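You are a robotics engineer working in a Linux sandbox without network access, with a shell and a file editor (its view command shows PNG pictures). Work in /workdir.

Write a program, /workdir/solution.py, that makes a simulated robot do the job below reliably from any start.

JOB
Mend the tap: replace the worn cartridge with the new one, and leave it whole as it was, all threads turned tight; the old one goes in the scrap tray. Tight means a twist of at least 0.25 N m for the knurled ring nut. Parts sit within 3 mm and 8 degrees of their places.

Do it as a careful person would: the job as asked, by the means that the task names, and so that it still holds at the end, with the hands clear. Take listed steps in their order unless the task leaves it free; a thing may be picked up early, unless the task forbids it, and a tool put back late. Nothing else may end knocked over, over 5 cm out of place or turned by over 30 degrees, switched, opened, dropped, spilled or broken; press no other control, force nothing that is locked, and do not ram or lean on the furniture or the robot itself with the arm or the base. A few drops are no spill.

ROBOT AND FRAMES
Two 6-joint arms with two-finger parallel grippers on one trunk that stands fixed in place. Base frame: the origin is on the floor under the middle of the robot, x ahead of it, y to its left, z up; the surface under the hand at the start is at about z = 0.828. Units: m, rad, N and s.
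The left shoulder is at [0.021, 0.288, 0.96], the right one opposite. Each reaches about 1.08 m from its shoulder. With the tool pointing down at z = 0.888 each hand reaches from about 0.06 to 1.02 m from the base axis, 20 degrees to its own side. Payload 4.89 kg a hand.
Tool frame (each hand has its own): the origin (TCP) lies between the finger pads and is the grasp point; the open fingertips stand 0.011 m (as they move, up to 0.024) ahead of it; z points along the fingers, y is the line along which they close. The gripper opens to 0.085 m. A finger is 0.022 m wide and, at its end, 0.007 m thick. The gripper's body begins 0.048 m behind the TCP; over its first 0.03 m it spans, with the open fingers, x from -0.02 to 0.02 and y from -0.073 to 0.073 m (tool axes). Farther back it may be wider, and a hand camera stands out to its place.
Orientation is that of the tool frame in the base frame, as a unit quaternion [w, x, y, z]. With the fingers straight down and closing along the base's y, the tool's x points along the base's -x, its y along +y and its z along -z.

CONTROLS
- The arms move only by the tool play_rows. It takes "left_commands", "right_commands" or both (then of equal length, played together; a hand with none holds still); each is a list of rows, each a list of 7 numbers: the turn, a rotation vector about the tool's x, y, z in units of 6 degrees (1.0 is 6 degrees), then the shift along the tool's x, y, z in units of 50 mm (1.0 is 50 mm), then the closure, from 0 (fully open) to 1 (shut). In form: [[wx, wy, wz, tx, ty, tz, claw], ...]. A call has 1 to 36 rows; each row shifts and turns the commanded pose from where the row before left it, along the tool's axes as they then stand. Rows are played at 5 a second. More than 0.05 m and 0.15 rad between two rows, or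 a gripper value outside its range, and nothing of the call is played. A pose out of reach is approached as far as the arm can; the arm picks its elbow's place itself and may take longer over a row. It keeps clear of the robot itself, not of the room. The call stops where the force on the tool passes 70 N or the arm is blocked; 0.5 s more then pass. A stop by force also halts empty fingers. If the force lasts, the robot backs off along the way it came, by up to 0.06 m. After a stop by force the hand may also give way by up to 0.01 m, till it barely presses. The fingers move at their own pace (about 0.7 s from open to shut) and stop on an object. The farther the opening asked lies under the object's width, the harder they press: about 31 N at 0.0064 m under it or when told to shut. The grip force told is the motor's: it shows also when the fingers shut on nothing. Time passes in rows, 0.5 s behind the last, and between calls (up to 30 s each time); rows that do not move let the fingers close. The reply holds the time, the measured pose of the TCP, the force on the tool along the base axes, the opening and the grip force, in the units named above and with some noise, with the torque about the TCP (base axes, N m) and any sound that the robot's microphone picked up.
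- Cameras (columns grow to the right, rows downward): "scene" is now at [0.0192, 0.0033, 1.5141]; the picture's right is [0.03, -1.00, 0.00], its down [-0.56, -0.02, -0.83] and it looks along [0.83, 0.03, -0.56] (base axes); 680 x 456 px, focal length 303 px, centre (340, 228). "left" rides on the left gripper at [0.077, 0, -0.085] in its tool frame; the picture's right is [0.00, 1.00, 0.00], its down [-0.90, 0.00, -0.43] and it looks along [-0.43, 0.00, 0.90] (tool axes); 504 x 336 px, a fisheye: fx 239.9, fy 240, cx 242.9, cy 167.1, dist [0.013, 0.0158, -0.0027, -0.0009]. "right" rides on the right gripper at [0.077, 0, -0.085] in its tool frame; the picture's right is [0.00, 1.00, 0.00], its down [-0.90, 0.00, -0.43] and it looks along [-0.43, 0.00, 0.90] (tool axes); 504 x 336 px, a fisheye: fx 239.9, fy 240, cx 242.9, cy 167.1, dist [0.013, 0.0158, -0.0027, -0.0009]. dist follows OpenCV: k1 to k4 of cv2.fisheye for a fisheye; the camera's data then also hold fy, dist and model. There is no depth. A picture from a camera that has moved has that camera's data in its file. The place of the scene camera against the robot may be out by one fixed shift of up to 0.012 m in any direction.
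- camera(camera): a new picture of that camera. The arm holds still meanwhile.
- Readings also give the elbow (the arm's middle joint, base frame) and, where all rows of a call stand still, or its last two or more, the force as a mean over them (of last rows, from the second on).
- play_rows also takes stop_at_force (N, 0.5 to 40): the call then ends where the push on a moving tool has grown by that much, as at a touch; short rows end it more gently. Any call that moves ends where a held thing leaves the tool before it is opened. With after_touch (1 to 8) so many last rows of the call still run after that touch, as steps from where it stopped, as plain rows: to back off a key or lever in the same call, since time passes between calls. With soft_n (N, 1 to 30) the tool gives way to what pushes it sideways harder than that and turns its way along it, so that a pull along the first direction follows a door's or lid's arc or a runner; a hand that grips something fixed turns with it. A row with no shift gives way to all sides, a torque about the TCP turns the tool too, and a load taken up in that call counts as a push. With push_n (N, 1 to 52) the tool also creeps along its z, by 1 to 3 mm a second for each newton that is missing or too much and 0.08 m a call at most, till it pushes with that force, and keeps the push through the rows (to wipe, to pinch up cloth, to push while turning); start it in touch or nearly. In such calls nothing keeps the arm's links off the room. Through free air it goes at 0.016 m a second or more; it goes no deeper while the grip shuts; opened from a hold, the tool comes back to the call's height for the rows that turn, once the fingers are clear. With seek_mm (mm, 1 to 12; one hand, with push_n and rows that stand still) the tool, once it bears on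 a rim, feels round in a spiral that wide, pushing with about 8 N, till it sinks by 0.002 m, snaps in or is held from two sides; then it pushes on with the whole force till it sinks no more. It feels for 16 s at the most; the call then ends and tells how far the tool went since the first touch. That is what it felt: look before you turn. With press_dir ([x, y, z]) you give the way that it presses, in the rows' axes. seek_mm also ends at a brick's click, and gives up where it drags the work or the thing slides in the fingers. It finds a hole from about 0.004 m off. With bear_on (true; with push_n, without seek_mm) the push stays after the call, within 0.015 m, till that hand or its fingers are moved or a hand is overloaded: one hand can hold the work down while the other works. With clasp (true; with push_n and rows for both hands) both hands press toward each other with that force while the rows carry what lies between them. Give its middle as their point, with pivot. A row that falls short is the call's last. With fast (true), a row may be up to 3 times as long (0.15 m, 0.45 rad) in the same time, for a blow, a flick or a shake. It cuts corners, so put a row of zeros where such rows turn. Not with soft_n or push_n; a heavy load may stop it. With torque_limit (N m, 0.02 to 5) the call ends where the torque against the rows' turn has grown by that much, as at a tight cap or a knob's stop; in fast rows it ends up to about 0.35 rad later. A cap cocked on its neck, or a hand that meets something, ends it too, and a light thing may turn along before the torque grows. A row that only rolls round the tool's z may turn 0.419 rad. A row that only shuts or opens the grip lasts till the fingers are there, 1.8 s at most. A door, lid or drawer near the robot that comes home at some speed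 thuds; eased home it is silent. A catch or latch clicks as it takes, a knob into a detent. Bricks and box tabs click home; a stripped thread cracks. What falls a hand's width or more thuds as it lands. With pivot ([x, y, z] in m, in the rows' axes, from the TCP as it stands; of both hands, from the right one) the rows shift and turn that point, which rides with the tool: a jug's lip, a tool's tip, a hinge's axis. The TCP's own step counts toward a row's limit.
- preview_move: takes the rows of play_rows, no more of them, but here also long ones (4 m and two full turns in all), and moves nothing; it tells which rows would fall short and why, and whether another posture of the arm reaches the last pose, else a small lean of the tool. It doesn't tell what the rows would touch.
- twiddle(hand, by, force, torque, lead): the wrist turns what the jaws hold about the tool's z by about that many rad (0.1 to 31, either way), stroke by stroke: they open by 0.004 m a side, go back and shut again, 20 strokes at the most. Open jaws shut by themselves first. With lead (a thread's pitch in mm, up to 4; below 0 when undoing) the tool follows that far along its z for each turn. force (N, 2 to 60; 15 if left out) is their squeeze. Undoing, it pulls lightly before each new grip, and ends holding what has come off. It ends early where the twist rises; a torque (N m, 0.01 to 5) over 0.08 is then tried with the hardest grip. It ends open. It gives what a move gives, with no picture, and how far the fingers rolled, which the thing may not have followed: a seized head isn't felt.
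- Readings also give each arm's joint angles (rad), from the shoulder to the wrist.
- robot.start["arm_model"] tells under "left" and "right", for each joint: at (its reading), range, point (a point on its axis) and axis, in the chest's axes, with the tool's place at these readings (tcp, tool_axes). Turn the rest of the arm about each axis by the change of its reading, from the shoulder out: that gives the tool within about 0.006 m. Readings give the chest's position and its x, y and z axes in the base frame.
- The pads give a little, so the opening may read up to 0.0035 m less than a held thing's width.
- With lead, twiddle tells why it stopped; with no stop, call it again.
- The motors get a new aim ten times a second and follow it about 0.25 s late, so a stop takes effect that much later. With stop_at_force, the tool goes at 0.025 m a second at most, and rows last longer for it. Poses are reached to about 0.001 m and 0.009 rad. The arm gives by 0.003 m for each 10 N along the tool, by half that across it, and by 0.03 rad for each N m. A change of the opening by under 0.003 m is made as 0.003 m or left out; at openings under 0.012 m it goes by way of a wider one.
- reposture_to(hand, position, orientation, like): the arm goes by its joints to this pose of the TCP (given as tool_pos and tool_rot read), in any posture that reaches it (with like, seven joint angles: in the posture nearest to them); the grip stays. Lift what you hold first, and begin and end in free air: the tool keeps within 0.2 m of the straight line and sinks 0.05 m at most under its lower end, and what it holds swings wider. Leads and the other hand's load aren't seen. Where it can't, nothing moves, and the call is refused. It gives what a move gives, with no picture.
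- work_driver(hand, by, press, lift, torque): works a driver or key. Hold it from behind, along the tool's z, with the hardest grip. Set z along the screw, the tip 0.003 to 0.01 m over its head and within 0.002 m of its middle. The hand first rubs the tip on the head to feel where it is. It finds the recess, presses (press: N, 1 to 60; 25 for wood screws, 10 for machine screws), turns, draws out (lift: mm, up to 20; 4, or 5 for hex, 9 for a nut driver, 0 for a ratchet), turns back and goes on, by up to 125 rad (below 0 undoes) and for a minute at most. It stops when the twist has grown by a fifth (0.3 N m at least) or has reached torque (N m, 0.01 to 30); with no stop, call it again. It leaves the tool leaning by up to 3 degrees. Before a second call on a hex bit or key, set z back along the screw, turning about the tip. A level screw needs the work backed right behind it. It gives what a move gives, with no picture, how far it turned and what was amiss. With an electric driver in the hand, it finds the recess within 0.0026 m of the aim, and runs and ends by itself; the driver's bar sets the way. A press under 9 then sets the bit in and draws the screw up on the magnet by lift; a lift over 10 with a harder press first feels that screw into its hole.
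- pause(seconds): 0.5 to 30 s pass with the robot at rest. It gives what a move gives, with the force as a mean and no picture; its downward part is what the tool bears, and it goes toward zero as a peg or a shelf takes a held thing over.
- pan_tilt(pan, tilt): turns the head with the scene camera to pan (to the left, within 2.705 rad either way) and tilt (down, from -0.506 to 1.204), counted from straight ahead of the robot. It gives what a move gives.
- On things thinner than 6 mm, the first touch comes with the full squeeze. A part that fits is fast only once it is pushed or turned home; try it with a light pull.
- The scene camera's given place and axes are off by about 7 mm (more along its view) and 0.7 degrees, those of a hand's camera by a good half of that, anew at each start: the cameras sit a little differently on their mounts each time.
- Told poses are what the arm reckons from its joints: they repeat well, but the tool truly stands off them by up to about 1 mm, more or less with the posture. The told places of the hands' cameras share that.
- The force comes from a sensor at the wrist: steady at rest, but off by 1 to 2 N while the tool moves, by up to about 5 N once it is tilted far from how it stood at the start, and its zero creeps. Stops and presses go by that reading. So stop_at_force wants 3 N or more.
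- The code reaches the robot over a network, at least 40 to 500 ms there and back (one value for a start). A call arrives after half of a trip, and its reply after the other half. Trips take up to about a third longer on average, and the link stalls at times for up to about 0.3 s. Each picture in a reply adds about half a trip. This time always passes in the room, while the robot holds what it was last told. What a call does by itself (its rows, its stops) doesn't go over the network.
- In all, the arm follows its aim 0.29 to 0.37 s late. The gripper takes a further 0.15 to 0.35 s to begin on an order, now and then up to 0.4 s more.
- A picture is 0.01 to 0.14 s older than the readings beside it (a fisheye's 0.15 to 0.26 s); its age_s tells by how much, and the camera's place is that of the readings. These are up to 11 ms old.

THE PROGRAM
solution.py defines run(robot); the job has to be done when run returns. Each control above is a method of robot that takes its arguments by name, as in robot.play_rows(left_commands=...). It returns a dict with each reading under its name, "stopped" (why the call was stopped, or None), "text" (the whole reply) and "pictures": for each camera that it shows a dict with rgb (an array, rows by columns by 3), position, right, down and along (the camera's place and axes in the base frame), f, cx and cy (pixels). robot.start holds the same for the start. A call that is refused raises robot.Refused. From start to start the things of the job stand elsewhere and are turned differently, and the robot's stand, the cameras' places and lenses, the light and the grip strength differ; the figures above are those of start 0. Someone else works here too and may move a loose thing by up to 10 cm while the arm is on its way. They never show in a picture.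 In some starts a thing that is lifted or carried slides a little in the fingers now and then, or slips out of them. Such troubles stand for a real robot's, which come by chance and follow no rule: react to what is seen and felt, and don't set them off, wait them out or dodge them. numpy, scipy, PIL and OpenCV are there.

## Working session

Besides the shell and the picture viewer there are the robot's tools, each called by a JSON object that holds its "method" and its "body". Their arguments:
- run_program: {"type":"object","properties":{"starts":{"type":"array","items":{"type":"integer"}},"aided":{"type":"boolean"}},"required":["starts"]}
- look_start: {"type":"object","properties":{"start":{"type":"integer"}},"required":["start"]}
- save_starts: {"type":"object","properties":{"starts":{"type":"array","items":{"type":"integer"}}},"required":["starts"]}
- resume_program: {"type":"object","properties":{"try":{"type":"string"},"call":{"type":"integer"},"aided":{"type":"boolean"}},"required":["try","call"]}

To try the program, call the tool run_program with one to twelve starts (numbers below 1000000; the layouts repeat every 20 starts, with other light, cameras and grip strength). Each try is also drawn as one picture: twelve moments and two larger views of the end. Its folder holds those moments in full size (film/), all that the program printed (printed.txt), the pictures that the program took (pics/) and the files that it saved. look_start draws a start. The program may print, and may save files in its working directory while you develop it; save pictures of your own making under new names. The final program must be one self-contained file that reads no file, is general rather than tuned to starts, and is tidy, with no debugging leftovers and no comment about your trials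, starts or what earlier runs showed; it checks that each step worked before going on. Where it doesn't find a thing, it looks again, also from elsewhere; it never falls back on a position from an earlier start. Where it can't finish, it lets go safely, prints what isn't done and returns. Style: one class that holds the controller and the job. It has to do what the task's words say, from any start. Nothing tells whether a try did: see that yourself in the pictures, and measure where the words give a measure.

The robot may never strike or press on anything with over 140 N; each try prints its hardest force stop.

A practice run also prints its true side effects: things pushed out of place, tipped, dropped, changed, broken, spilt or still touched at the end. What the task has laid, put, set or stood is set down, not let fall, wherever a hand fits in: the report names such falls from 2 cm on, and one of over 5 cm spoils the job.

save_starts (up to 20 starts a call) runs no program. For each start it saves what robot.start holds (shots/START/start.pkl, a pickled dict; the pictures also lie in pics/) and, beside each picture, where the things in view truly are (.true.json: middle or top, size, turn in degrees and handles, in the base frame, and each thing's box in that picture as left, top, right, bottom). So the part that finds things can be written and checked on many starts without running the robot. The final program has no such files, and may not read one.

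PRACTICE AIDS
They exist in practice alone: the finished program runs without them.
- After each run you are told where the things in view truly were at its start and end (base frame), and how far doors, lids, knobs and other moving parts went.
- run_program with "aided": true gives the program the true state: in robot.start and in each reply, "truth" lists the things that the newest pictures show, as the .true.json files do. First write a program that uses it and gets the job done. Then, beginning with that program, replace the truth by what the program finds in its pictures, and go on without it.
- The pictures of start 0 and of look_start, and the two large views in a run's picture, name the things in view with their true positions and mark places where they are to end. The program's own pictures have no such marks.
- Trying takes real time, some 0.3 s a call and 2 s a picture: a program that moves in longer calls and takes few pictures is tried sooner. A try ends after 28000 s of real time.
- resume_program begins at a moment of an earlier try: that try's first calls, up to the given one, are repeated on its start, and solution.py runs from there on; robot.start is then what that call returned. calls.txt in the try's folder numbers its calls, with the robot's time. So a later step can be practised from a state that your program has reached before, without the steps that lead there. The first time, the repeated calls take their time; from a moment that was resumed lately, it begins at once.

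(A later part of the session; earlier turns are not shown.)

View /workdir/view/scenes0.png

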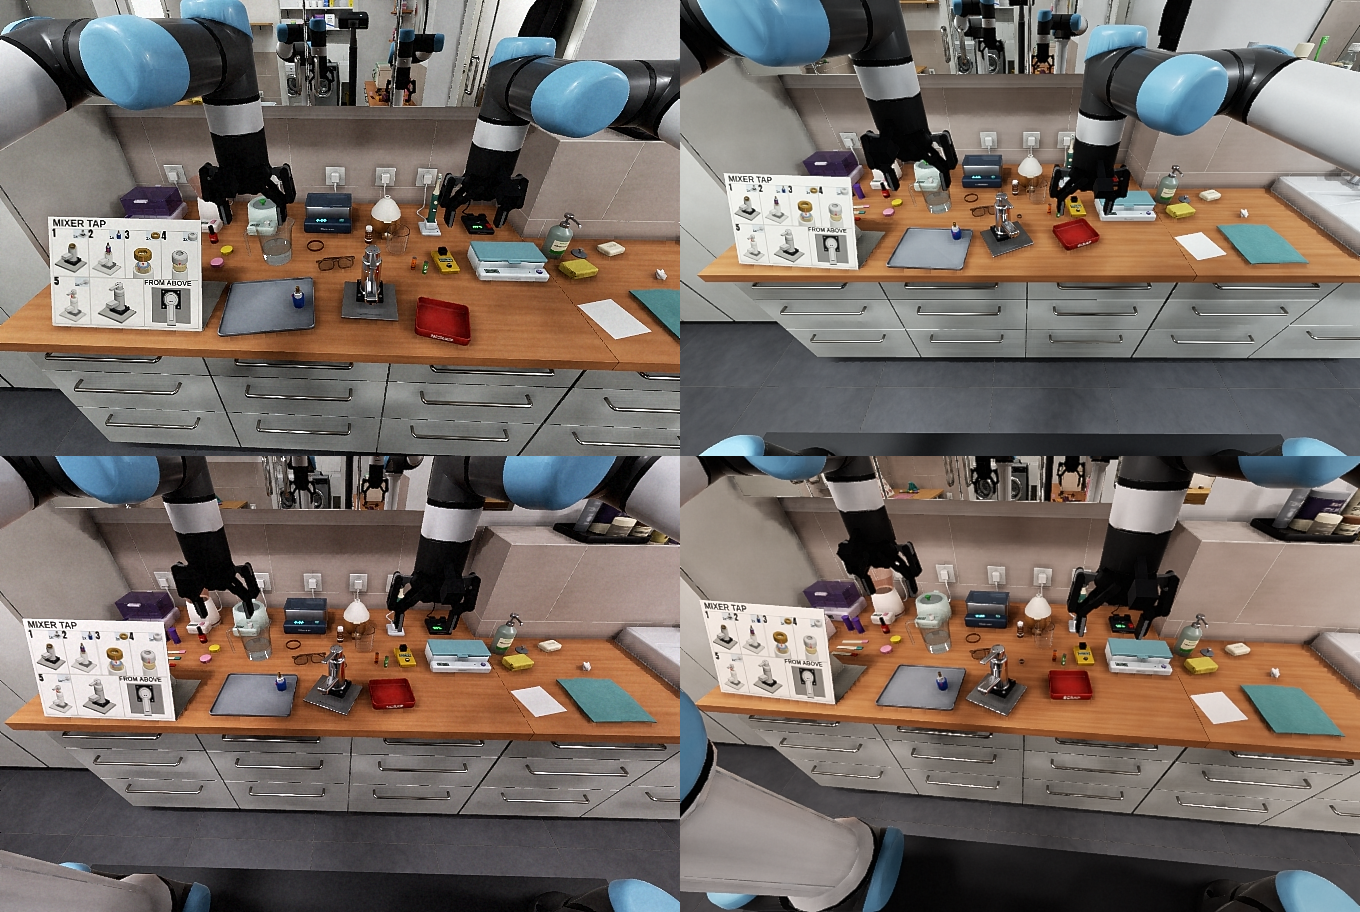

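View /workdir/view/scenes4.png

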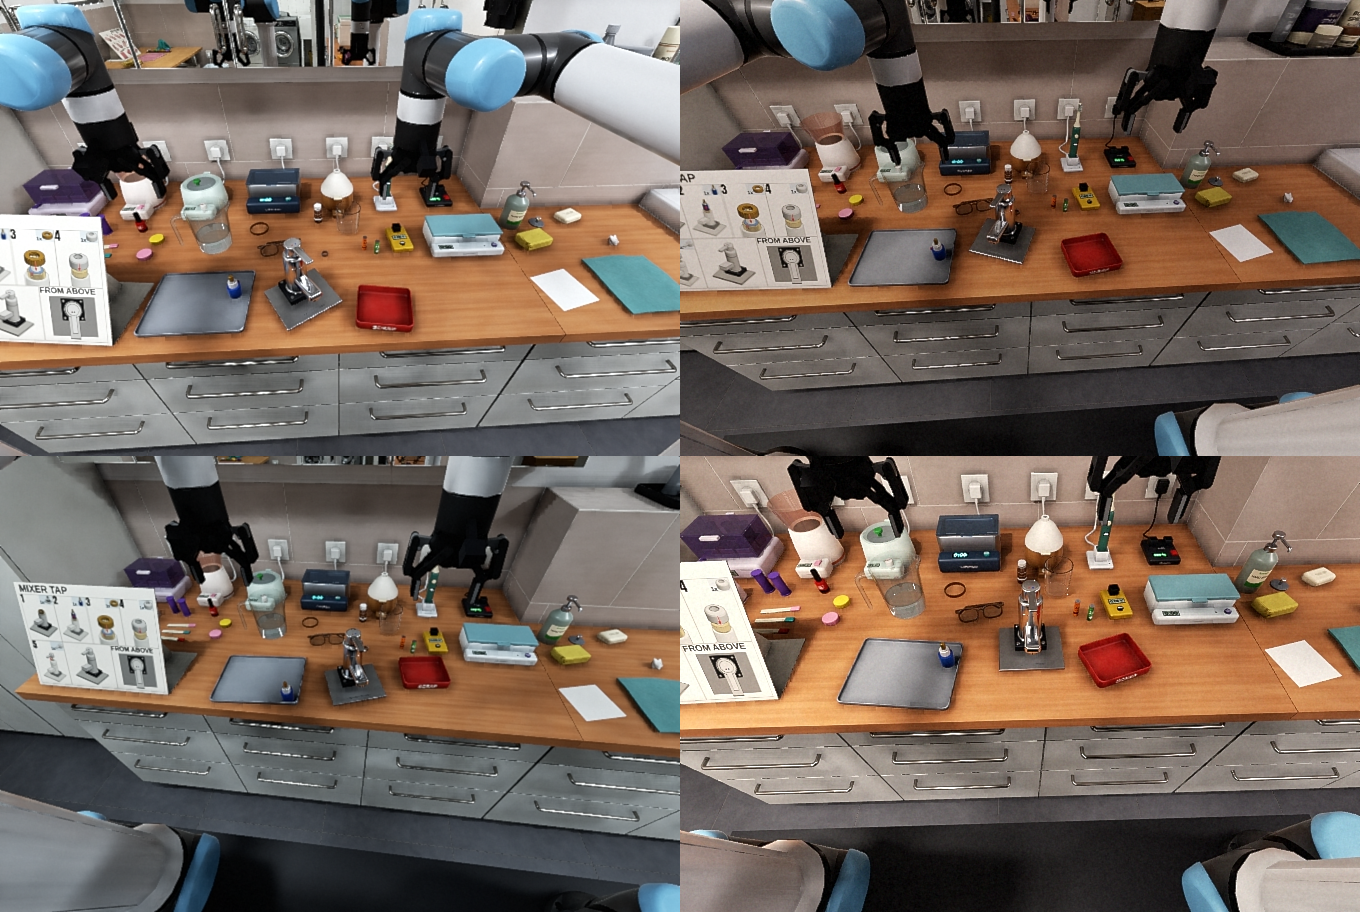

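```bash
cd /workdir; mkdir -p dev; cat > dev/base.py <<'EOF'
import numpy as np, cv2, pickle
from scipy.spatial.transform import Rotation as Rot
np.set_printoptions(precision=4, suppress=True, linewidth=160)
def q2R(q): return Rot.from_quat([q[1],q[2],q[3],q[0]]).as_matrix()
def R2q(R):
    x,y,z,w=Rot.from_matrix(R).as_quat(); return [w,x,y,z]
DOWN=np.diag([-1.,1.,-1.])
def Rz(a): return Rot.from_rotvec([0,0,a]).as_matrix()
def Ry(a): return Rot.from_rotvec([0,a,0]).as_matrix()
def down(yaw,pitch=0): return Rz(yaw)@Ry(-pitch)@DOWN
class Dev:
    def __init__(s,robot):
        s.r=robot; s.last=robot.start; s.claw={'left':0.,'right':0.}; s.n=0
        for h in s.claw:
            if s.last[h+'_grip_force']>3: s.claw[h]=1.
            else: s.claw[h]=float(np.clip(1-s.last[h+'_gripper_width']/0.085,0,1))
    def call(s,name,**kw):
        o=getattr(s.r,name)(**kw)
        if 'left_tool_pos' in o: s.last=o
        return o
    def pose(s,h): return np.array(s.last[h+'_tool_pos']),q2R(s.last[h+'_tool_rot'])
    def rows(s,h,p,R,step=0.045,astep=0.14,claw=None,p0=None,R0=None):
        if p0 is None: p0,R0=s.pose(h)
        if claw is None: claw=s.claw[h]
        s.claw[h]=claw
        p=np.array(p,float); rv=Rot.from_matrix(R0.T@R).as_rotvec()
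        n=max(1,int(np.ceil(max(np.linalg.norm(p-p0)/step,np.linalg.norm(rv)/astep))))
        out=[];Rc=R0
        for i in range(n):
            out.append([*map(float,rv/n/np.radians(6)),*map(float,Rc.T@(p-p0)/n/0.05),claw])
            Rc=Rc@Rot.from_rotvec(rv/n).as_matrix()
        return out
    def play(s,h,rows,**kw):
        for i in range(0,len(rows),36):
            o=s.call('play_rows',**{h+'_commands':rows[i:i+36]},**kw)
            if o['stopped']: break
        return o
    def go(s,h,p,R=None,step=0.045,astep=0.14,claw=None,tag='',**kw):
        if R is None: R=s.pose(h)[1]
        o=s.play(h,s.rows(h,p,R,step,astep,claw),**kw)
        p1,R1=s.pose(h)
        print(tag,'go',h,np.array(p),'err mm',(p1-p)*1000,'deg',np.degrees(Rot.from_matrix(R1@R.T).as_rotvec()),'F',o[h+'_contact_force'],'T',o[h+'_ft_torque'],'w',o[h+'_gripper_width'],o[h+'_grip_force'],'stop',o['stopped'],'pics',list(o.get('pictures',{})))
        return o
    def grip(s,h,claw):
        s.claw[h]=claw
        o=s.play(h,[[0,0,0,0,0,0,claw]])
        print('grip',claw,'w',o[h+'_gripper_width'],o[h+'_grip_force'],'F',o[h+'_contact_force'],'T',o[h+'_ft_torque'])
        return o
    def pic(s,h,name):
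        o=s.r.camera(camera=h); p=o['pictures'][h]
        pickle.dump(dict(pic=p,truth=o.get('truth'),read={k:v for k,v in s.last.items() if k not in('pictures',)}),open(name+'.pkl','wb'))
        return o
    def truth(s,name,o=None):
        for t in (o or s.r.start).get('truth',[]):
            if t['name']==name and 'centre' in t: return t
EOF
cat > dev/e1.py <<'EOF'
def run(robot):
    d=Dev(robot)
    print(robot.start['truth'])
    T=np.array([0.672,-0.062,0.0]); C=np.array([0.626,0.15,0.0])
    d.go('right',[0.45,-0.45,1.2],down(0))
    o=d.go('left',C+[0,0,0.97],down(0)); print(o['text'])
    o=d.pic('left','c1'); print(o['text']); print(o.keys())
    d.go('left',C+[-0.03,0,0.93],down(0,0.5)); d.pic('left','c2')
    d.go('left',C+[0,0,1.1],down(0))
    d.go('left',T+[0,0,1.09],down(0)); d.pic('left','t1')
    d.go('left',T+[0,0.06,1.09],down(-1.57)); d.pic('left','t2')
    d.go('left',T+[0,0.07,1.02],down(-1.57,0.7)); d.pic('left','t3')
    d.go('left',T+[0,0.1,1.12],down(-1.57,0.0))
    d.go('left',[0.50,0.56,1.16],down(0,0.0))
    d.go('left',[0.44,0.56,1.04],down(0,0.7)); d.pic('left','leaf')
EOF
cat dev/base.py dev/e1.py > solution.py
```

```text
(no output)
```

{"method": "run_program", "body": {"starts": [0], "aided": true}}

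```text
start 0: the program ran to its end; ended at 28 s after 16 calls; force stops 0; side effects: none; picture: runs/002_start0/film.png
truly, at the start (base frame, m): spare mixer tap middle [0.641, -0.061, 0.895], turned -92.0 degrees; new cartridge middle [0.626, 0.15, 0.868], turned 168.0 degrees; cover dome middle [0.672, -0.062, 0.964], turned -92.0 degrees; tap lever middle [0.639, -0.061, 0.999], turned -92.0 degrees; scrap tray top [0.573, -0.257, 0.832], turned -104.0 degrees; scrap tray middle [0.573, -0.257, 0.843], turned -104.0 degrees; rechargeable battery middle [0.78, -0.25, 0.853], turned -80.0 degrees
truly, at the end (base frame, m): spare mixer tap middle [0.641, -0.061, 0.895], turned -92.0 degrees; new cartridge middle [0.626, 0.15, 0.868], turned 168.0 degrees; cover dome middle [0.672, -0.062, 0.964], turned -92.0 degrees; tap lever middle [0.639, -0.061, 0.999], turned -92.0 degrees; scrap tray top [0.573, -0.257, 0.832], turned -104.0 degrees; mixer tap leaflet middle [0.62, 0.607, 0.961], turned -91.0 degrees; gel polish sample middle [0.765, 0.619, 0.832], turned -93.0 degrees; gel polish sample middle [0.805, 0.619, 0.832], turned -89.0 degrees; wax disc middle [0.8, 0.46, 0.836], turned -80.0 degrees; tap parts tray middle [0.621, 0.234, 0.834], turned -82.0 degrees; scrap tray middle [0.573, -0.257, 0.843], turned -104.0 degrees
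truly, parts that move: top centre bench drawer slides from 0 (shut) to 380 (open) mm: 0 at the start, 0 to 0 on the way, 0 at the end; wax warmer heat dial turns from 0 (shut) to 180 (open) degrees: 0 at the start, 0 to 0 on the way, 0 at the end; battery tester test button slides from 0 (shut) to 3 (open) mm: -0 at the start, -0 to -0 on the way, -0 at the end; scent diffuser mist button slides from 0 (shut) to 3 (open) mm: -0 at the start, -0 to -0 on the way, -0 at the end
0, 'tilt': 0, 'foot_top_z': [0.828, 0.878]}]
 go right [ 0.45 -0.45  1.2 ] err mm [-0.1  0.8  0.6] deg [ 0.3438 -0.1146  0.    ] F [0.2, -0.2, 0.2] T [0.0, 0.04, 0.01] w 0.0851 0.1 stop None pics []
 go left [0.626 0.15  0.97 ] err mm [-1.1  0.4 -0.2] deg [0.     0.2292 0.    ] F [-0.4, 0.4, 0.2] T [-0.06, -0.07, -0.01] w 0.0851 0.0 stop None pics []
time_s: 4.7
left_tool_pos: [0.6249, 0.1504, 0.9698]
left_tool_rot: [-0.002, 0.0, 1.0, 0.0]
left_contact_force: [-0.4, 0.4, 0.2]
left_ft_torque: [-0.06, -0.07, -0.01]
left_gripper_width: 0.0851
left_grip_force: 0.0
left_joint angles: [0.229, 0.356, 0.0, 1.597, 1.95, 1.571, 0.229]
left_elbow: [0.203, 0.3788, 1.3581]
right_tool_pos: [0.4503, -0.4501, 1.2003]
right_tool_rot: [0.0, 0.0, 1.0, 0.001]
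right_contact_force: [0.4, 0.5, 0.2]
right_ft_torque: [-0.06, 0.04, 0.0]
right_gripper_width: 0.0851
right_grip_force: 0.0
right_joint angles: [-0.428, -0.279, 0.0, 1.662, 1.381, 1.569, -0.428]
right_elbow: [-0.0439, -0.365, 1.3681]
left joints allow a turn about the tool's z of: [3.142, -2.793]
chest position: [0.0001, -0.0001, 0.9599]
chest axes: [[1.0, -0.0001, -0.0001], [0.0001, 1.0, 0.0], [0.0001, 0.0, 1.0]]
head pan, tilt: [0.031, 0.593]
taken
dict_keys(['stopped', 'text', 'taken', 'truth', 'pictures'])
 go left [0.596 0.15  0.93 ] err mm [1.  0.3 0.2] deg [ 0.1111 -0.2032  0.0284] F [-0.2, 0.2, 0.0] T [-0.02, -0.01, -0.04] w 0.0851 0.1 stop None pics []
 go left [0.626 0.15  1.1  ] err mm [-0.6  0.  -0.7] deg [-0.2292 -0.1146 -0.1146] F [-0.4, 0.6, -0.4] T [-0.06, -0.05, -0.02] w 0.0851 0.0 stop None pics []
 go left [ 0.672 -0.062  1.09 ] err mm [ 0.5  0.2 -0.2] deg [ 0.2292  0.1146 -0.1146] F [0.3, 0.5, -0.1] T [-0.07, 0.04, -0.01] w 0.0851 0.0 stop None pics []
 go left [ 0.672 -0.002  1.09 ] err mm [ 0.2  0.1 -0.2] deg [-0.2431 -0.0811  0.1165] F [0.2, 0.0, -0.1] T [0.01, 0.02, -0.01] w 0.0851 0.0 stop None pics []
 go left [0.672 0.008 1.02 ] err mm [0.  0.2 0.2] deg [ 0.1616 -0.0483  0.0583] F [-0.3, -0.2, -0.5] T [-0.01, -0.1, 0.06] w 0.0851 0.1 stop None pics []
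 go left [0.672 0.038 1.12 ] err mm [ 0.1 -0.2 -1. ] deg [-0.3242  0.162   0.1165] F [0.0, 0.2, -0.4] T [-0.01, -0.01, -0.02] w 0.0851 0.0 stop None pics []
 go left [0.5  0.56 1.16] err mm [0.2 0.2 3.6] deg [ 0.2292 -0.3438  0.    ] F [-0.2, -0.1, 0.0] T [0.03, -0.04, 0.0] w 0.0851 0.0 stop None pics []
 go left [0.44 0.56 1.04] err mm [0.8 0.1 0.9] deg [0.3231 0.3367 0.1179] F [-0.1, 0.3, 0.0] T [-0.03, 0.0, -0.04] w 0.0851 0.0 stop None pics []
```

```bash
cd /workdir; ls -R runs/002_start0; cat runs/002_start0/calls.txt | cut -c1-200 | head -20; cat > dev/mont.py <<'EOF'
import sys,pickle,numpy as np,cv2
from PIL import Image
def load(f):
    if f.endswith('.pkl'): return pickle.load(open(f,'rb'))['pic']['rgb']
    return np.array(Image.open(f).convert('RGB'))
def mont(ims,out,cols=2,sc=1.0,labels=None):
    ims=[cv2.resize(np.ascontiguousarray(i),None,fx=sc,fy=sc,interpolation=cv2.INTER_CUBIC) for i in ims]
    h=max(i.shape[0] for i in ims); w=max(i.shape[1] for i in ims)
    rows=-(-len(ims)//cols); M=np.zeros((rows*h,cols*w,3),np.uint8)
    for k,i in enumerate(ims):
        if labels: cv2.putText(i,str(labels[k]),(3,14),0,0.45,(255,255,0),1)
        M[k//cols*h:k//cols*h+i.shape[0],k%cols*w:k%cols*w+i.shape[1]]=i
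    Image.fromarray(M).save(out)
if __name__=='__main__':
    out,cols,sc=sys.argv[1],int(sys.argv[2]),float(sys.argv[3])
    mont([load(f) for f in sys.argv[4:]],out,cols,sc,[f.split('/')[-1] for f in sys.argv[4:]])
EOF
r=runs/002_start0; python3 dev/mont.py view/a.png 2 1.7 $r/c1.pkl $r/c2.pkl $r/t1.pkl $r/t2.pkl $r/t3.pkl $r/leaf.pkl
```

```text
runs/002_start0:
c1.pkl
c2.pkl
calls.txt
film
film.png
leaf.pkl
pics
printed.txt
solution.py
t1.pkl
t2.pkl
t3.pkl

runs/002_start0/film:
00_0s.png
01_0s.png
02_5s.png
03_5s.png
04_12s.png
05_12s.png
06_19s.png
07_19s.png
08_25s.png
09_25s.png
10_28s.png
11_28s.png

runs/002_start0/pics:
000_left.json
000_left.png
000_right.json
000_right.png
000_scene.json
000_scene.png
003_left.json
003_left.png
006_left.json
006_left.png
010_left.json
010_left.png
012_left.json
012_left.png
015_left.json
015_left.png
020_left.json
020_left.png
1 1.9 s play_rows
2 4.7 s play_rows
3 5.1 s camera
4 7.3 s play_rows
5 7.7 s camera
6 9.8 s play_rows
7 12.0 s play_rows
8 12.4 s camera
9 16.2 s play_rows
10 16.6 s camera
11 19.0 s play_rows
12 19.4 s camera
13 21.8 s play_rows
14 25.5 s play_rows
15 27.6 s play_rows
16 28.0 s camera
```

View /workdir/view/a.png

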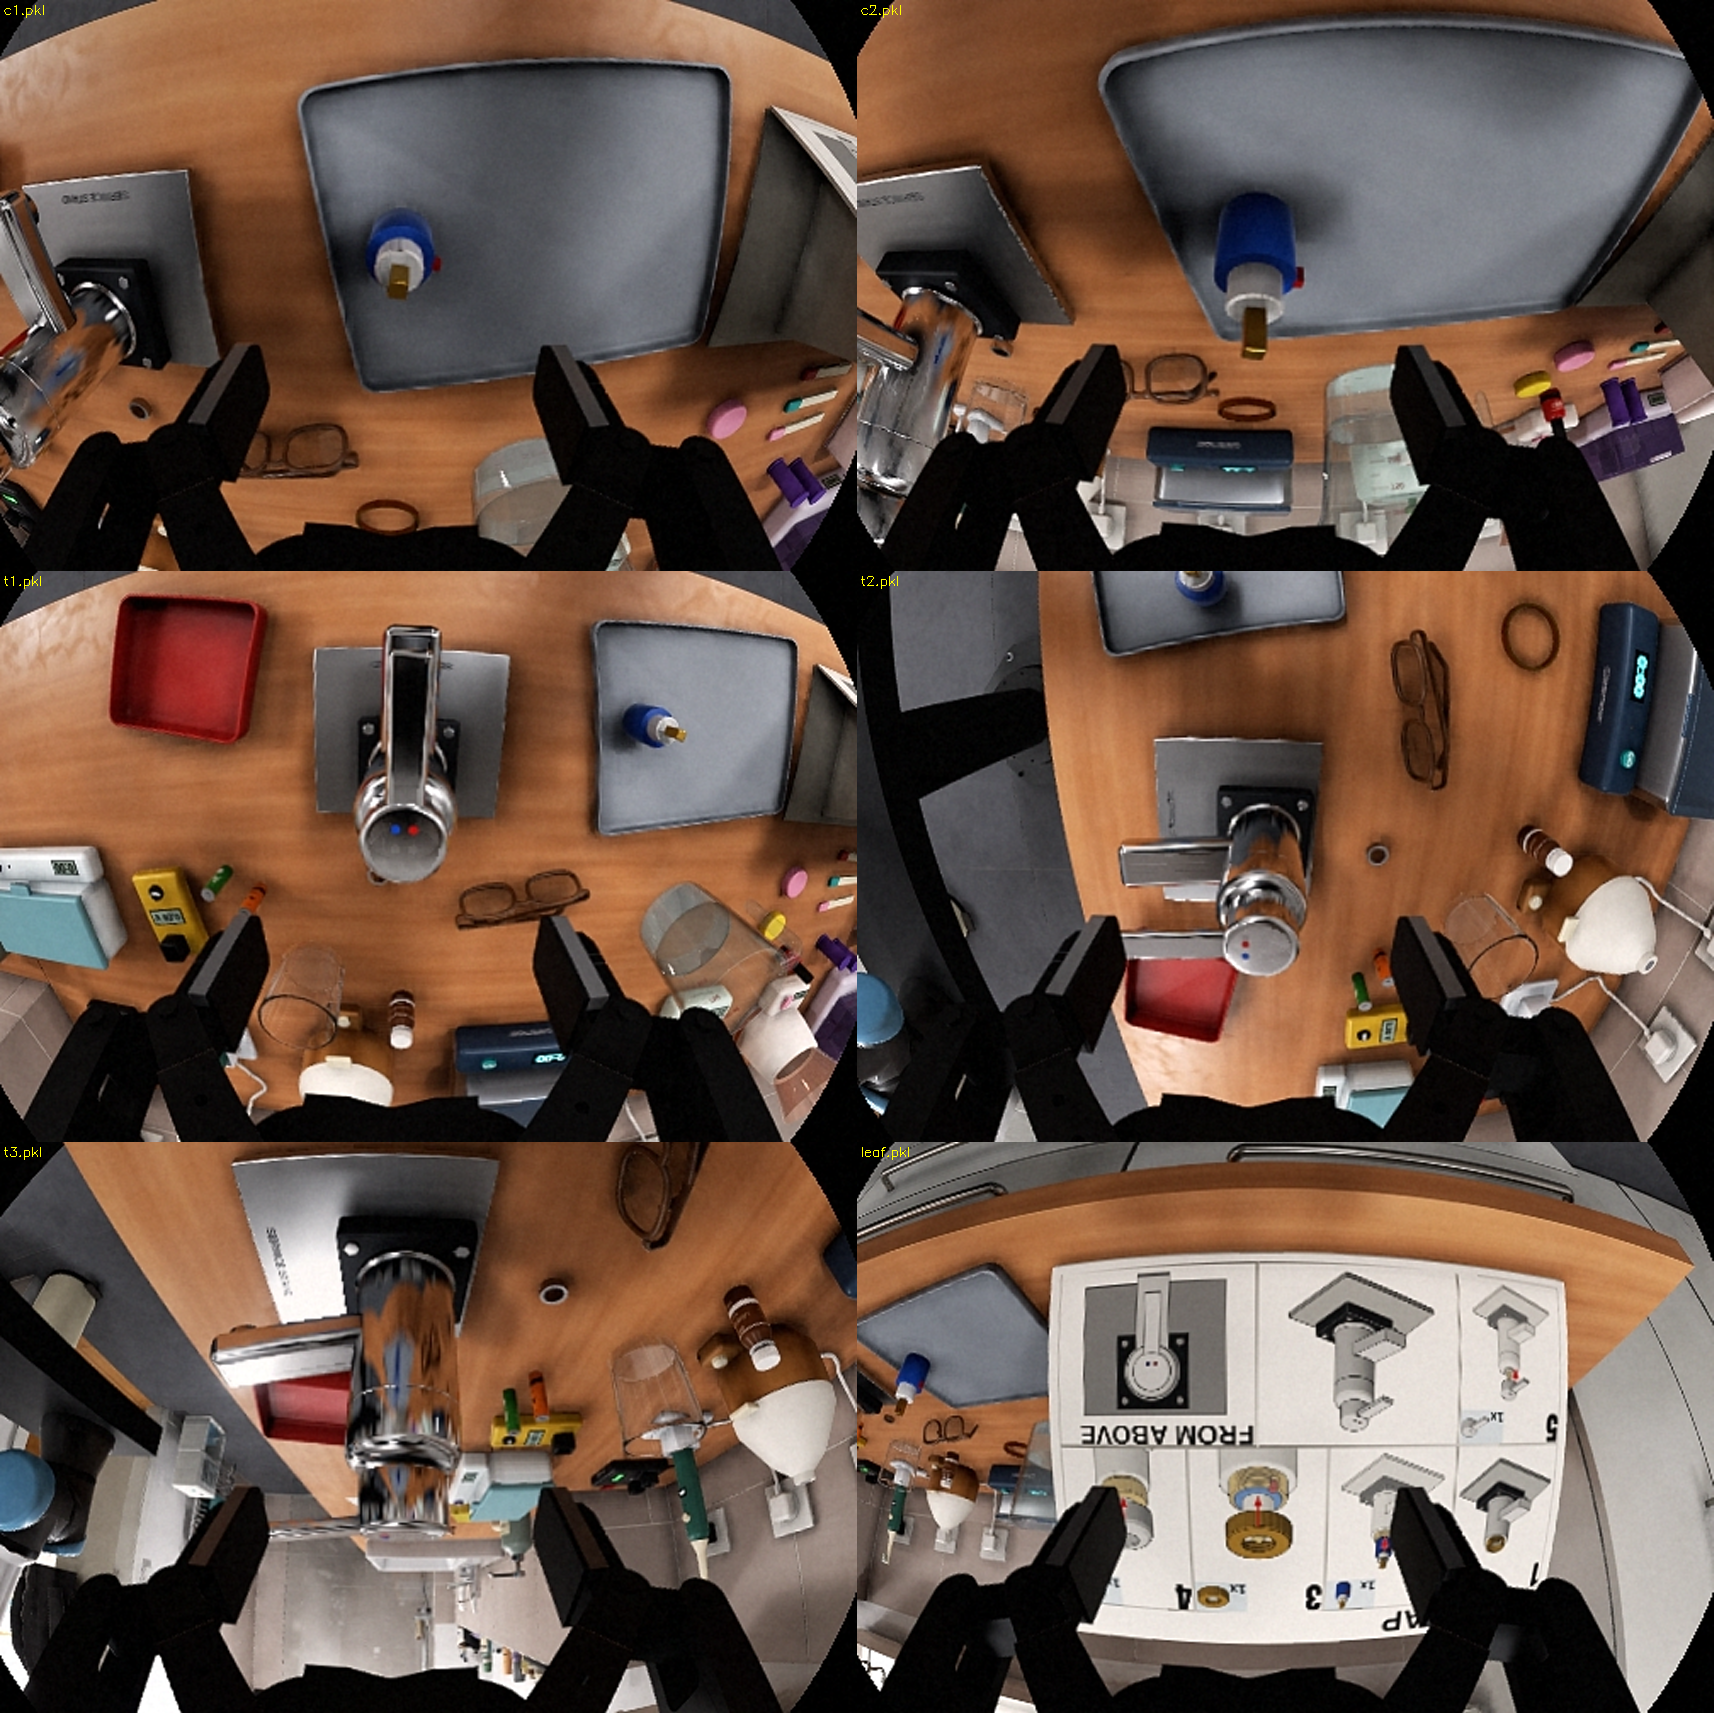

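```bash
cd /workdir; cat > dev/e2.py <<'EOF'
def run(robot):
    d=Dev(robot); h='left'
    T=np.array([0.672,-0.062,0.0]); yaw=np.radians(-2)
    d.go('right',[0.45,-0.45,1.2],down(0))
    d.go(h,T+[0,0,1.09],down(yaw))
    d.go(h,T+[0,0,1.002],down(yaw),step=0.02,claw=0.25)
    d.grip(h,1.0); d.pic(h,'g1')
    for i in range(8):
        o=d.go(h,T+[0,0,1.002+0.003*(i+1)],down(yaw)); 
        if 'sound' in o['text'] : print(o['text'])
    o=d.go(h,T+[0,0,1.08],down(yaw),step=0.02)
    o=d.pic(h,'g2'); print(o['truth'])
    P=np.array([0.66,0.27,0])
    d.go(h,P+[0,0,1.08],down(yaw))
    d.go(h,P+[0,0,0.875],down(yaw))
    o=d.go(h,P+[0,0,0.84],down(yaw),step=0.01,stop_at_force=4); print(o['text'])
    d.grip(h,0.2)
    d.go(h,P+[0,0,0.95],down(yaw))
    o=d.pic(h,'g3'); print(o['truth'])
    d.go(h,P+[0,0,1.08],down(yaw))
    d.go(h,T+[0,0,1.06],down(yaw),claw=0)
    o=d.pic(h,'g4'); print(o['truth'])
    d.go(h,T+[0,0,0.968],down(yaw),step=0.02)
    d.grip(h,1.0); d.pic(h,'g5')
    for i in range(6):
        o=d.go(h,T+[0,0,0.968+0.002*(i+1)],down(yaw)); 
        if abs(o[h+'_contact_force'][2])>25: break
    o=d.pic(h,'g6'); print(o['truth'])
EOF
cat dev/base.py dev/e2.py > solution.py
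```

```text
(no output)
```

{"method": "run_program", "body": {"starts": [0], "aided": true}}

```text
start 0: the program ran to its end; ended at 54 s after 34 calls; force stops 0; side effects: mx dome is still touched; picture: runs/003_start0/film.png
truly, at the start (base frame, m): spare mixer tap middle [0.641, -0.061, 0.895], turned -92.0 degrees; new cartridge middle [0.626, 0.15, 0.868], turned 168.0 degrees; cover dome middle [0.672, -0.062, 0.964], turned -92.0 degrees; tap lever middle [0.639, -0.061, 0.999], turned -92.0 degrees; scrap tray top [0.573, -0.257, 0.832], turned -104.0 degrees; scrap tray middle [0.573, -0.257, 0.843], turned -104.0 degrees; rechargeable battery middle [0.78, -0.25, 0.853], turned -80.0 degrees
truly, at the end (base frame, m): spare mixer tap middle [0.641, -0.061, 0.895], turned -92.0 degrees; new cartridge middle [0.626, 0.15, 0.868], turned 168.0 degrees; knurled ring nut middle [0.672, -0.062, 0.961], turned -92.0 degrees; cover dome middle [0.672, -0.062, 0.976], turned -92.0 degrees; tap lever middle [0.627, 0.271, 0.849], turned -92.0 degrees; worn cartridge middle [0.67, -0.062, 0.964], turned -92.0 degrees; scrap tray top [0.573, -0.257, 0.832], turned -104.0 degrees; silver ring middle [0.78, -0.09, 0.832], turned -90.0 degrees; reading glasses middle [0.81, 0.05, 0.849], turned -78.0 degrees; rechargeable battery middle [0.8, -0.215, 0.853], turned -80.0 degrees; rechargeable battery middle [0.78, -0.25, 0.853], turned -80.0 degrees; scrap tray middle [0.573, -0.257, 0.843], turned -104.0 degrees; rinsing cup middle [0.9, -0.17, 0.874], turned -90.0 degrees; scent oil bottle middle [0.95, -0.07, 0.861], turned -80.0 degrees; battery tester test button middle [0.796, -0.334, 0.851], slid to -0.0 (shut 0.0,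 open 0.003); tap parts tray middle [0.621, 0.234, 0.834], turned -82.0 degrees
truly, parts that move: battery tester test button slides from 0 (shut) to 3 (open) mm: -0 at the start, -0 to -0 on the way, -0 at the end; scent diffuser mist button slides from 0 (shut) to 3 (open) mm: -0 at the start, -0 to -0 on the way, -0 at the end; wax warmer heat dial turns from 0 (shut) to 180 (open) degrees: 0 at the start, 0 to 0 on the way, 0 at the end; top centre bench drawer slides from 0 (shut) to 380 (open) mm: 0 at the start, 0 to 0 on the way, 0 at the end
 pics []
 go left [ 0.672 -0.062  0.98 ] err mm [0.5 0.7 0.2] deg [-0.3397  0.2351  0.1667] F [-0.1, 0.5, -0.5] T [-0.08, -0.01, 0.0] w 0.056 30.7 stop None pics []
[{'name': 'spare mixer tap', 'centre': [0.641, -0.061, 0.895], 'size': [0.16, 0.155, 0.135], 'yaw': -92.0, 'tilt': 0, 'foot_top_z': [0.828, 0.963]}, {'name': 'new cartridge', 'centre': [0.626, 0.15, 0.868], 'size': [0.035, 0.038, 0.072], 'yaw': 168.0, 'tilt': 0, 'foot_top_z': [0.832, 0.904]}, {'name': 'knurled ring nut', 'centre': [0.672, -0.062, 0.961], 'size': [0.049, 0.049, 0.016], 'yaw': -92.0, 'tilt': 0, 'foot_top_z': [0.953, 0.969]}, {'name': 'cover dome', 'centre': [0.672, -0.062, 0.976], 'size': [0.056, 0.056, 0.031], 'yaw': -92.0, 'tilt': 0, 'foot_top_z': [0.96, 0.991]}, {'name': 'tap lever', 'centre': [0.627, 0.271, 0.849], 'size': [0.042, 0.107, 0.035], 'yaw': -92.0, 'tilt': 0, 'foot_top_z': [0.832, 0.867]}, {'name': 'worn cartridge', 'centre': [0.67, -0.062, 0.964], 'size': [0.035, 0.038, 0.072], 'yaw': -92.0, 'tilt': 0, 'foot_top_z': [0.928, 1.0]}, {'name': 'scrap tray', 'top': [0.573, -0.257, 0.832], 'size': [0.124, 0.104], 'yaw': -104.0}, {'name': 'silver ring', 'centre': [0.78, -0.09, 0.832], 'size': [0.022, 0.022, 0.008], 'yaw': -90.0, 'tilt':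 0, 'foot_top_z': [0.828, 0.836]}, {'name': 'reading glasses', 'centre': [0.81, 0.05, 0.849], 'size': [0.138, 0.05, 0.041], 'yaw': -78.0, 'tilt': 0, 'foot_top_z': [0.828, 0.869]}, {'name': 'rechargeable battery', 'centre': [0.8, -0.215, 0.853], 'size': [0.013, 0.014, 0.05], 'yaw': -80.0, 'tilt': 0, 'foot_top_z': [0.828, 0.878]}, {'name': 'rechargeable battery', 'centre': [0.78, -0.25, 0.853], 'size': [0.013, 0.014, 0.05], 'yaw': -80.0, 'tilt': 0, 'foot_top_z': [0.828, 0.878]}, {'name': 'scrap tray', 'centre': [0.573, -0.257, 0.843], 'size': [0.14, 0.12, 0.03], 'yaw': -104.0, 'tilt': 0, 'foot_top_z': [0.828, 0.858]}, {'name': 'rinsing cup', 'centre': [0.9, -0.17, 0.874], 'size': [0.08, 0.078, 0.092], 'yaw': -90.0, 'tilt': 0, 'foot_top_z': [0.828, 0.92]}, {'name': 'scent oil bottle cap', 'centre': [0.95, -0.07, 0.893], 'size': [0.022, 0.022, 0.01], 'yaw': -80.0, 'tilt': 0, 'foot_top_z': [0.888, 0.897]}, {'name': 'scent oil bottle', 'centre': [0.95, -0.07, 0.861], 'size': [0.028, 0.028, 0.066], 'yaw': -80.0, 'tilt': 0, 'foot_top_z': [0.828, 0.894]}, {'name': 'battery tester test button', 'centre': [0.796, -0.334, 0.851], 'handles': [[0.796, -0.334, 0.853]], 'moves': 'slides', 'axis': [0.0, 0.0, -1.0], 'now': -0.0, 'shut_open': [0.0, 0.003]}]
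```

```bash
cd /workdir; r=runs/003_start0; grep -v '^\[{' $r/printed.txt | grep -E 'go |grip |sound|stop' | cut -c1-220;  python3 dev/mont.py view/a.png 3 1.2 $r/g[1-6].pkl
```

```text
 go right [ 0.45 -0.45  1.2 ] err mm [-0.3  0.6  0.5] deg [ 0.3438 -0.1146  0.    ] F [0.5, 0.1, 0.7] T [-0.05, 0.08, 0.01] w 0.0851 0.1 stop None pics []
 go left [ 0.672 -0.062  1.09 ] err mm [-0.4  0.2 -0.7] deg [0.1186 0.2271 0.1667] F [-0.2, 0.2, -0.1] T [-0.04, -0.03, -0.02] w 0.0851 0.0 stop None pics []
 go left [ 0.672 -0.062  1.002] err mm [ 0.3 -0.3  0.8] deg [ 0.1106 -0.2311 -0.2915] F [0.0, 0.7, 0.1] T [-0.1, -0.01, -0.01] w 0.0644 0.0 stop None pics []
grip 1.0 w 0.0416 30.4 F [-0.2, -0.2, 0.2] T [-0.02, -0.01, 0.01]
 go left [ 0.672 -0.062  1.005] err mm [ 0.1 -0.4 -0.9] deg [-0.004  -0.2291  0.1667] F [-0.3, 1.4, -1.4] T [-0.03, -0.08, 0.01] w 0.0416 30.8 stop None pics []
 go left [ 0.672 -0.062  1.008] err mm [ 0.3 -0.1  0.1] deg [0.004  0.2291 0.1667] F [0.1, 0.4, -1.3] T [-0.05, 0.0, -0.01] w 0.0416 31.0 stop None pics []
 go left [ 0.672 -0.062  1.011] err mm [ 0.5 -0.2  0.3] deg [ 0.004   0.2291 -0.2915] F [-0.1, 0.4, -1.5] T [-0.04, -0.02, -0.02] w 0.0416 30.8 stop None pics []
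 go left [ 0.672 -0.062  1.014] err mm [-0.3  0.3 -0.4] deg [-0.006  -0.3437  0.1667] F [0.9, -0.2, -1.6] T [-0.02, 0.04, -0.01] w 0.0416 30.6 stop None pics []
 go left [ 0.672 -0.062  1.017] err mm [-0.1  0.3  0.9] deg [ 0.004   0.2291 -0.177 ] F [-0.3, 0.1, -1.4] T [-0.01, -0.05, -0.03] w 0.0416 30.6 stop None pics []
 go left [ 0.672 -0.062  1.02 ] err mm [-0.3 -0.7 -0.7] deg [-0.006  -0.3437  0.1667] F [-0.4, 0.3, -1.5] T [-0.04, -0.08, -0.01] w 0.0416 30.9 stop None pics []
 go left [ 0.672 -0.062  1.023] err mm [-0.5  0.4  0.3] deg [0.004  0.2291 0.1667] F [0.1, 0.2, -1.0] T [-0.02, -0.01, -0.02] w 0.0416 30.5 stop None pics []
 go left [ 0.672 -0.062  1.026] err mm [0.8 0.6 0.2] deg [ 0.004   0.2291 -0.177 ] F [-0.1, 0.1, -1.5] T [-0.01, -0.02, -0.02] w 0.0416 30.2 stop None pics []
 go left [ 0.672 -0.062  1.08 ] err mm [-0.3 -0.1 -0.4] deg [-0.1146  0.002  -0.2915] F [0.0, 0.2, -1.3] T [-0.02, -0.01, -0.01] w 0.0416 31.1 stop None pics []
 go left [0.66 0.27 1.08] err mm [-1.8 -0.4 -0.6] deg [-0.4662 -0.4502  0.1667] F [-0.2, 0.0, -1.2] T [0.01, -0.06, 0.0] w 0.0416 31.1 stop None pics []
 go left [0.66  0.27  0.875] err mm [-0.2  1.3  0.2] deg [ 0.1126 -0.1166  0.1667] F [-0.4, 0.7, -0.8] T [-0.09, -0.06, -0.01] w 0.0416 30.1 stop None pics []
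 go left [0.66 0.27 0.84] err mm [-0.5  0.3 14.2] deg [0.     0.     0.1667] F [-0.5, 0.3, 1.4] T [-0.06, -0.03, 0.0] w 0.0416 30.6 stop stopped in row 4 (left hand): the force on the tool changed by as much as was asked
stopped in row 4 (left hand): the force on the tool changed by as much as was asked; the commanded pose now lies on the row's line, as far along as the tool got
grip 0.2 w 0.0684 0.1 F [-0.3, 0.3, 0.4] T [-0.03, -0.04, 0.0]
 go left [0.66 0.27 0.95] err mm [ 0.8 -0.2  0.2] deg [ 0.006   0.3437 -0.2915] F [-0.1, 0.3, -0.3] T [-0.04, 0.0, -0.01] w 0.0684 0.1 stop None pics []
 go left [0.66 0.27 1.08] err mm [-1.2 -0.2  0.1] deg [-0.002  -0.1146  0.1667] F [-0.1, 0.8, -0.5] T [-0.08, 0.0, -0.02] w 0.0684 0.1 stop None pics []
 go left [ 0.672 -0.062  1.06 ] err mm [ 0.3  0.  -1.1] deg [ 0.2291 -0.004   0.1667] F [-0.2, 0.6, 0.0] T [-0.08, -0.02, 0.01] w 0.0851 0.0 stop None pics []
 go left [ 0.672 -0.062  0.968] err mm [ 0.3 -0.5 -0.2] deg [ 0.1166  0.1126 -0.2915] F [0.0, 0.3, 0.4] T [-0.05, -0.01, 0.0] w 0.0851 0.0 stop None pics []
grip 1.0 w 0.056 30.7 F [-0.2, 0.5, 0.5] T [-0.07, -0.01, 0.0]
 go left [ 0.672 -0.062  0.97 ] err mm [ 0.2 -0.1 -1.8] deg [0.1166 0.1126 0.1667] F [0.1, 1.3, -0.9] T [-0.05, -0.01, -0.01] w 0.056 31.0 stop None pics []
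 go left [ 0.672 -0.062  0.972] err mm [-0.5  0.3  1. ] deg [-0.4602 -0.1066 -0.177 ] F [-0.1, 0.1, -0.6] T [-0.01, -0.02, -0.01] w 0.056 30.9 stop None pics []
 go left [ 0.672 -0.062  0.974] err mm [-0.4  0.2 -0.3] deg [ 0.1126 -0.1166  0.1667] F [-0.2, 0.1, -0.3] T [0.0, -0.03, -0.01] w 0.056 30.7 stop None pics []
 go left [ 0.672 -0.062  0.976] err mm [ 0.5 -0.5  0. ] deg [ 0.1126 -0.1166  0.1667] F [-0.3, 0.5, -0.7] T [-0.06, -0.03, 0.0] w 0.056 30.7 stop None pics []
 go left [ 0.672 -0.062  0.978] err mm [ 0.  -0.3  0.7] deg [ 0.1126 -0.1166 -0.2915] F [-0.4, 0.7, -0.7] T [-0.1, -0.07, -0.01] w 0.056 30.6 stop None pics []
 go left [ 0.672 -0.062  0.98 ] err mm [0.5 0.7 0.2] deg [-0.3397  0.2351  0.1667] F [-0.1, 0.5, -0.5] T [-0.08, -0.01, 0.0] w 0.056 30.7 stop None pics []
```

View /workdir/view/a.png

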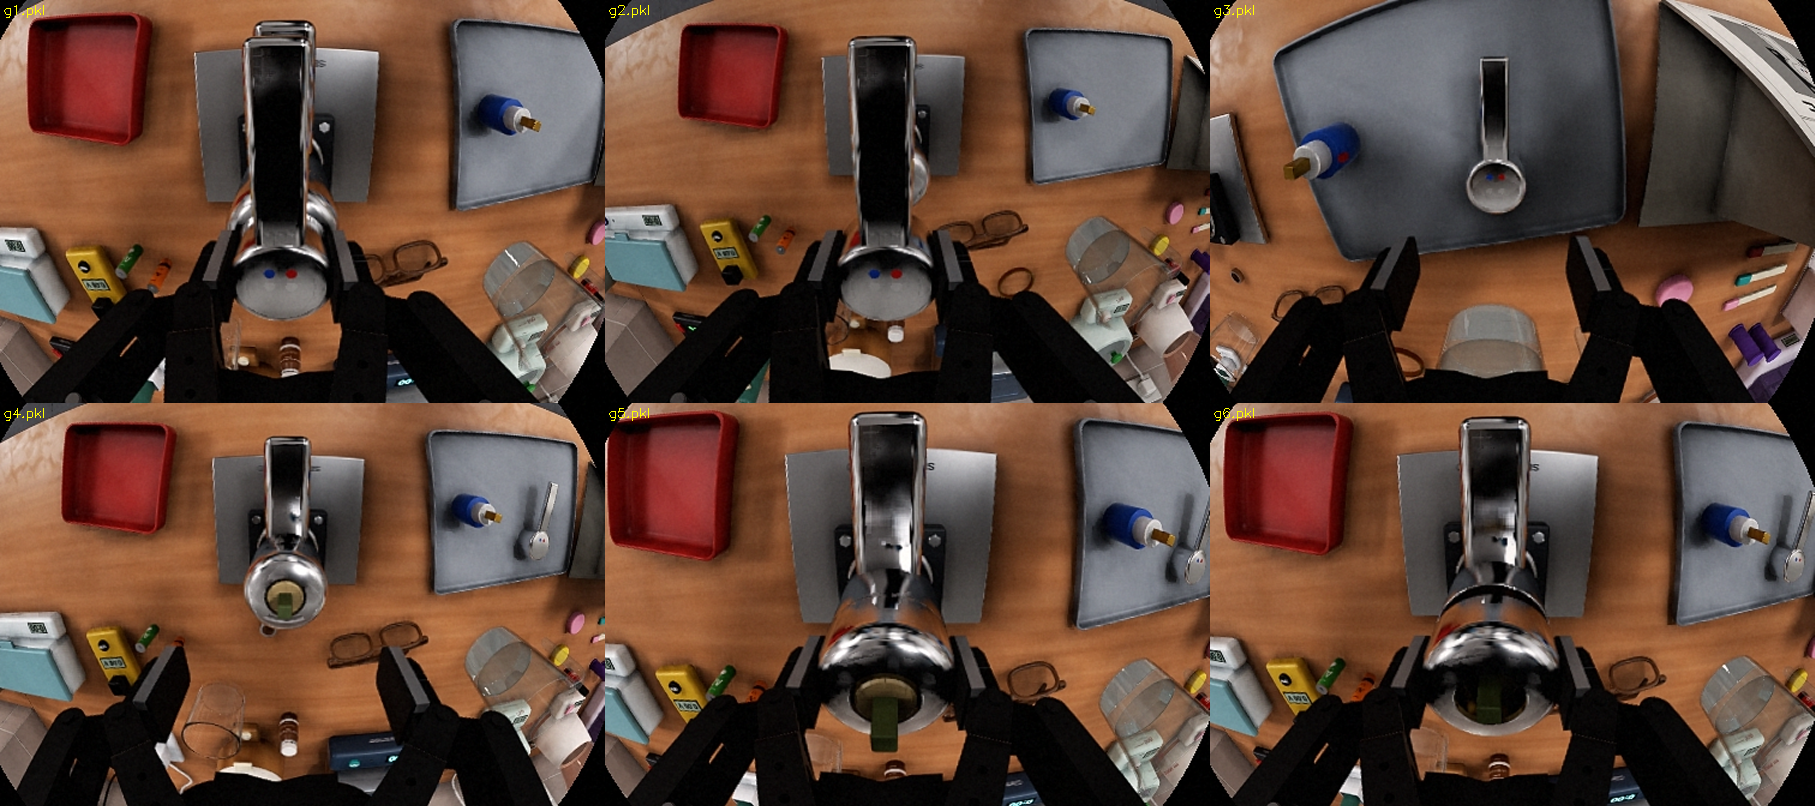

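```bash
cd /workdir; cat > dev/e3.py <<'EOF'
def run(robot):
    d=Dev(robot); h='left'
    T=np.array([0.672,-0.062,0.0]); yaw=np.radians(-2)
    d.go(h,T+[0,0,1.07],down(yaw),step=0.02)
    P=np.array([0.58,0.21,0])
    d.go(h,P+[0,0,1.07],down(yaw))
    d.go(h,P+[0,0,0.875],down(yaw))
    o=d.go(h,P+[0,0,0.84],down(yaw),step=0.01,stop_at_force=4)
    d.grip(h,0.0)
    d.go(h,P+[0,0,0.95],down(yaw))
    o=d.pic(h,'h1')
    d.go(h,P+[0,0,1.06],down(yaw))
    d.go(h,T+[0,0,1.04],down(yaw),claw=0)
    o=d.pic(h,'h2')
    for i in range(4):
        o=d.play(h,[[0,0,0,0,0,0,0]]); print(o[h+'_tool_pos'],o[h+'_tool_rot'],o[h+'_joint angles'])
    d.go(h,T+[0,0,0.971],down(yaw),step=0.02)
    o=d.pic(h,'h3')
    d.grip(h,1.0); d.pic(h,'h4')
    o=d.call('twiddle',hand=h,by=-6.28,force=30,torque=1.0,lead=-1.5); print(o['text']); 
    print([t for t in o['truth'] if 'nut' in t['name']])
    o=d.pic(h,'h5');print([t for t in o['truth'] if 'nut' in t['name']])
EOF
cat dev/base.py dev/e3.py > solution.py
```

```text
(no output)
```

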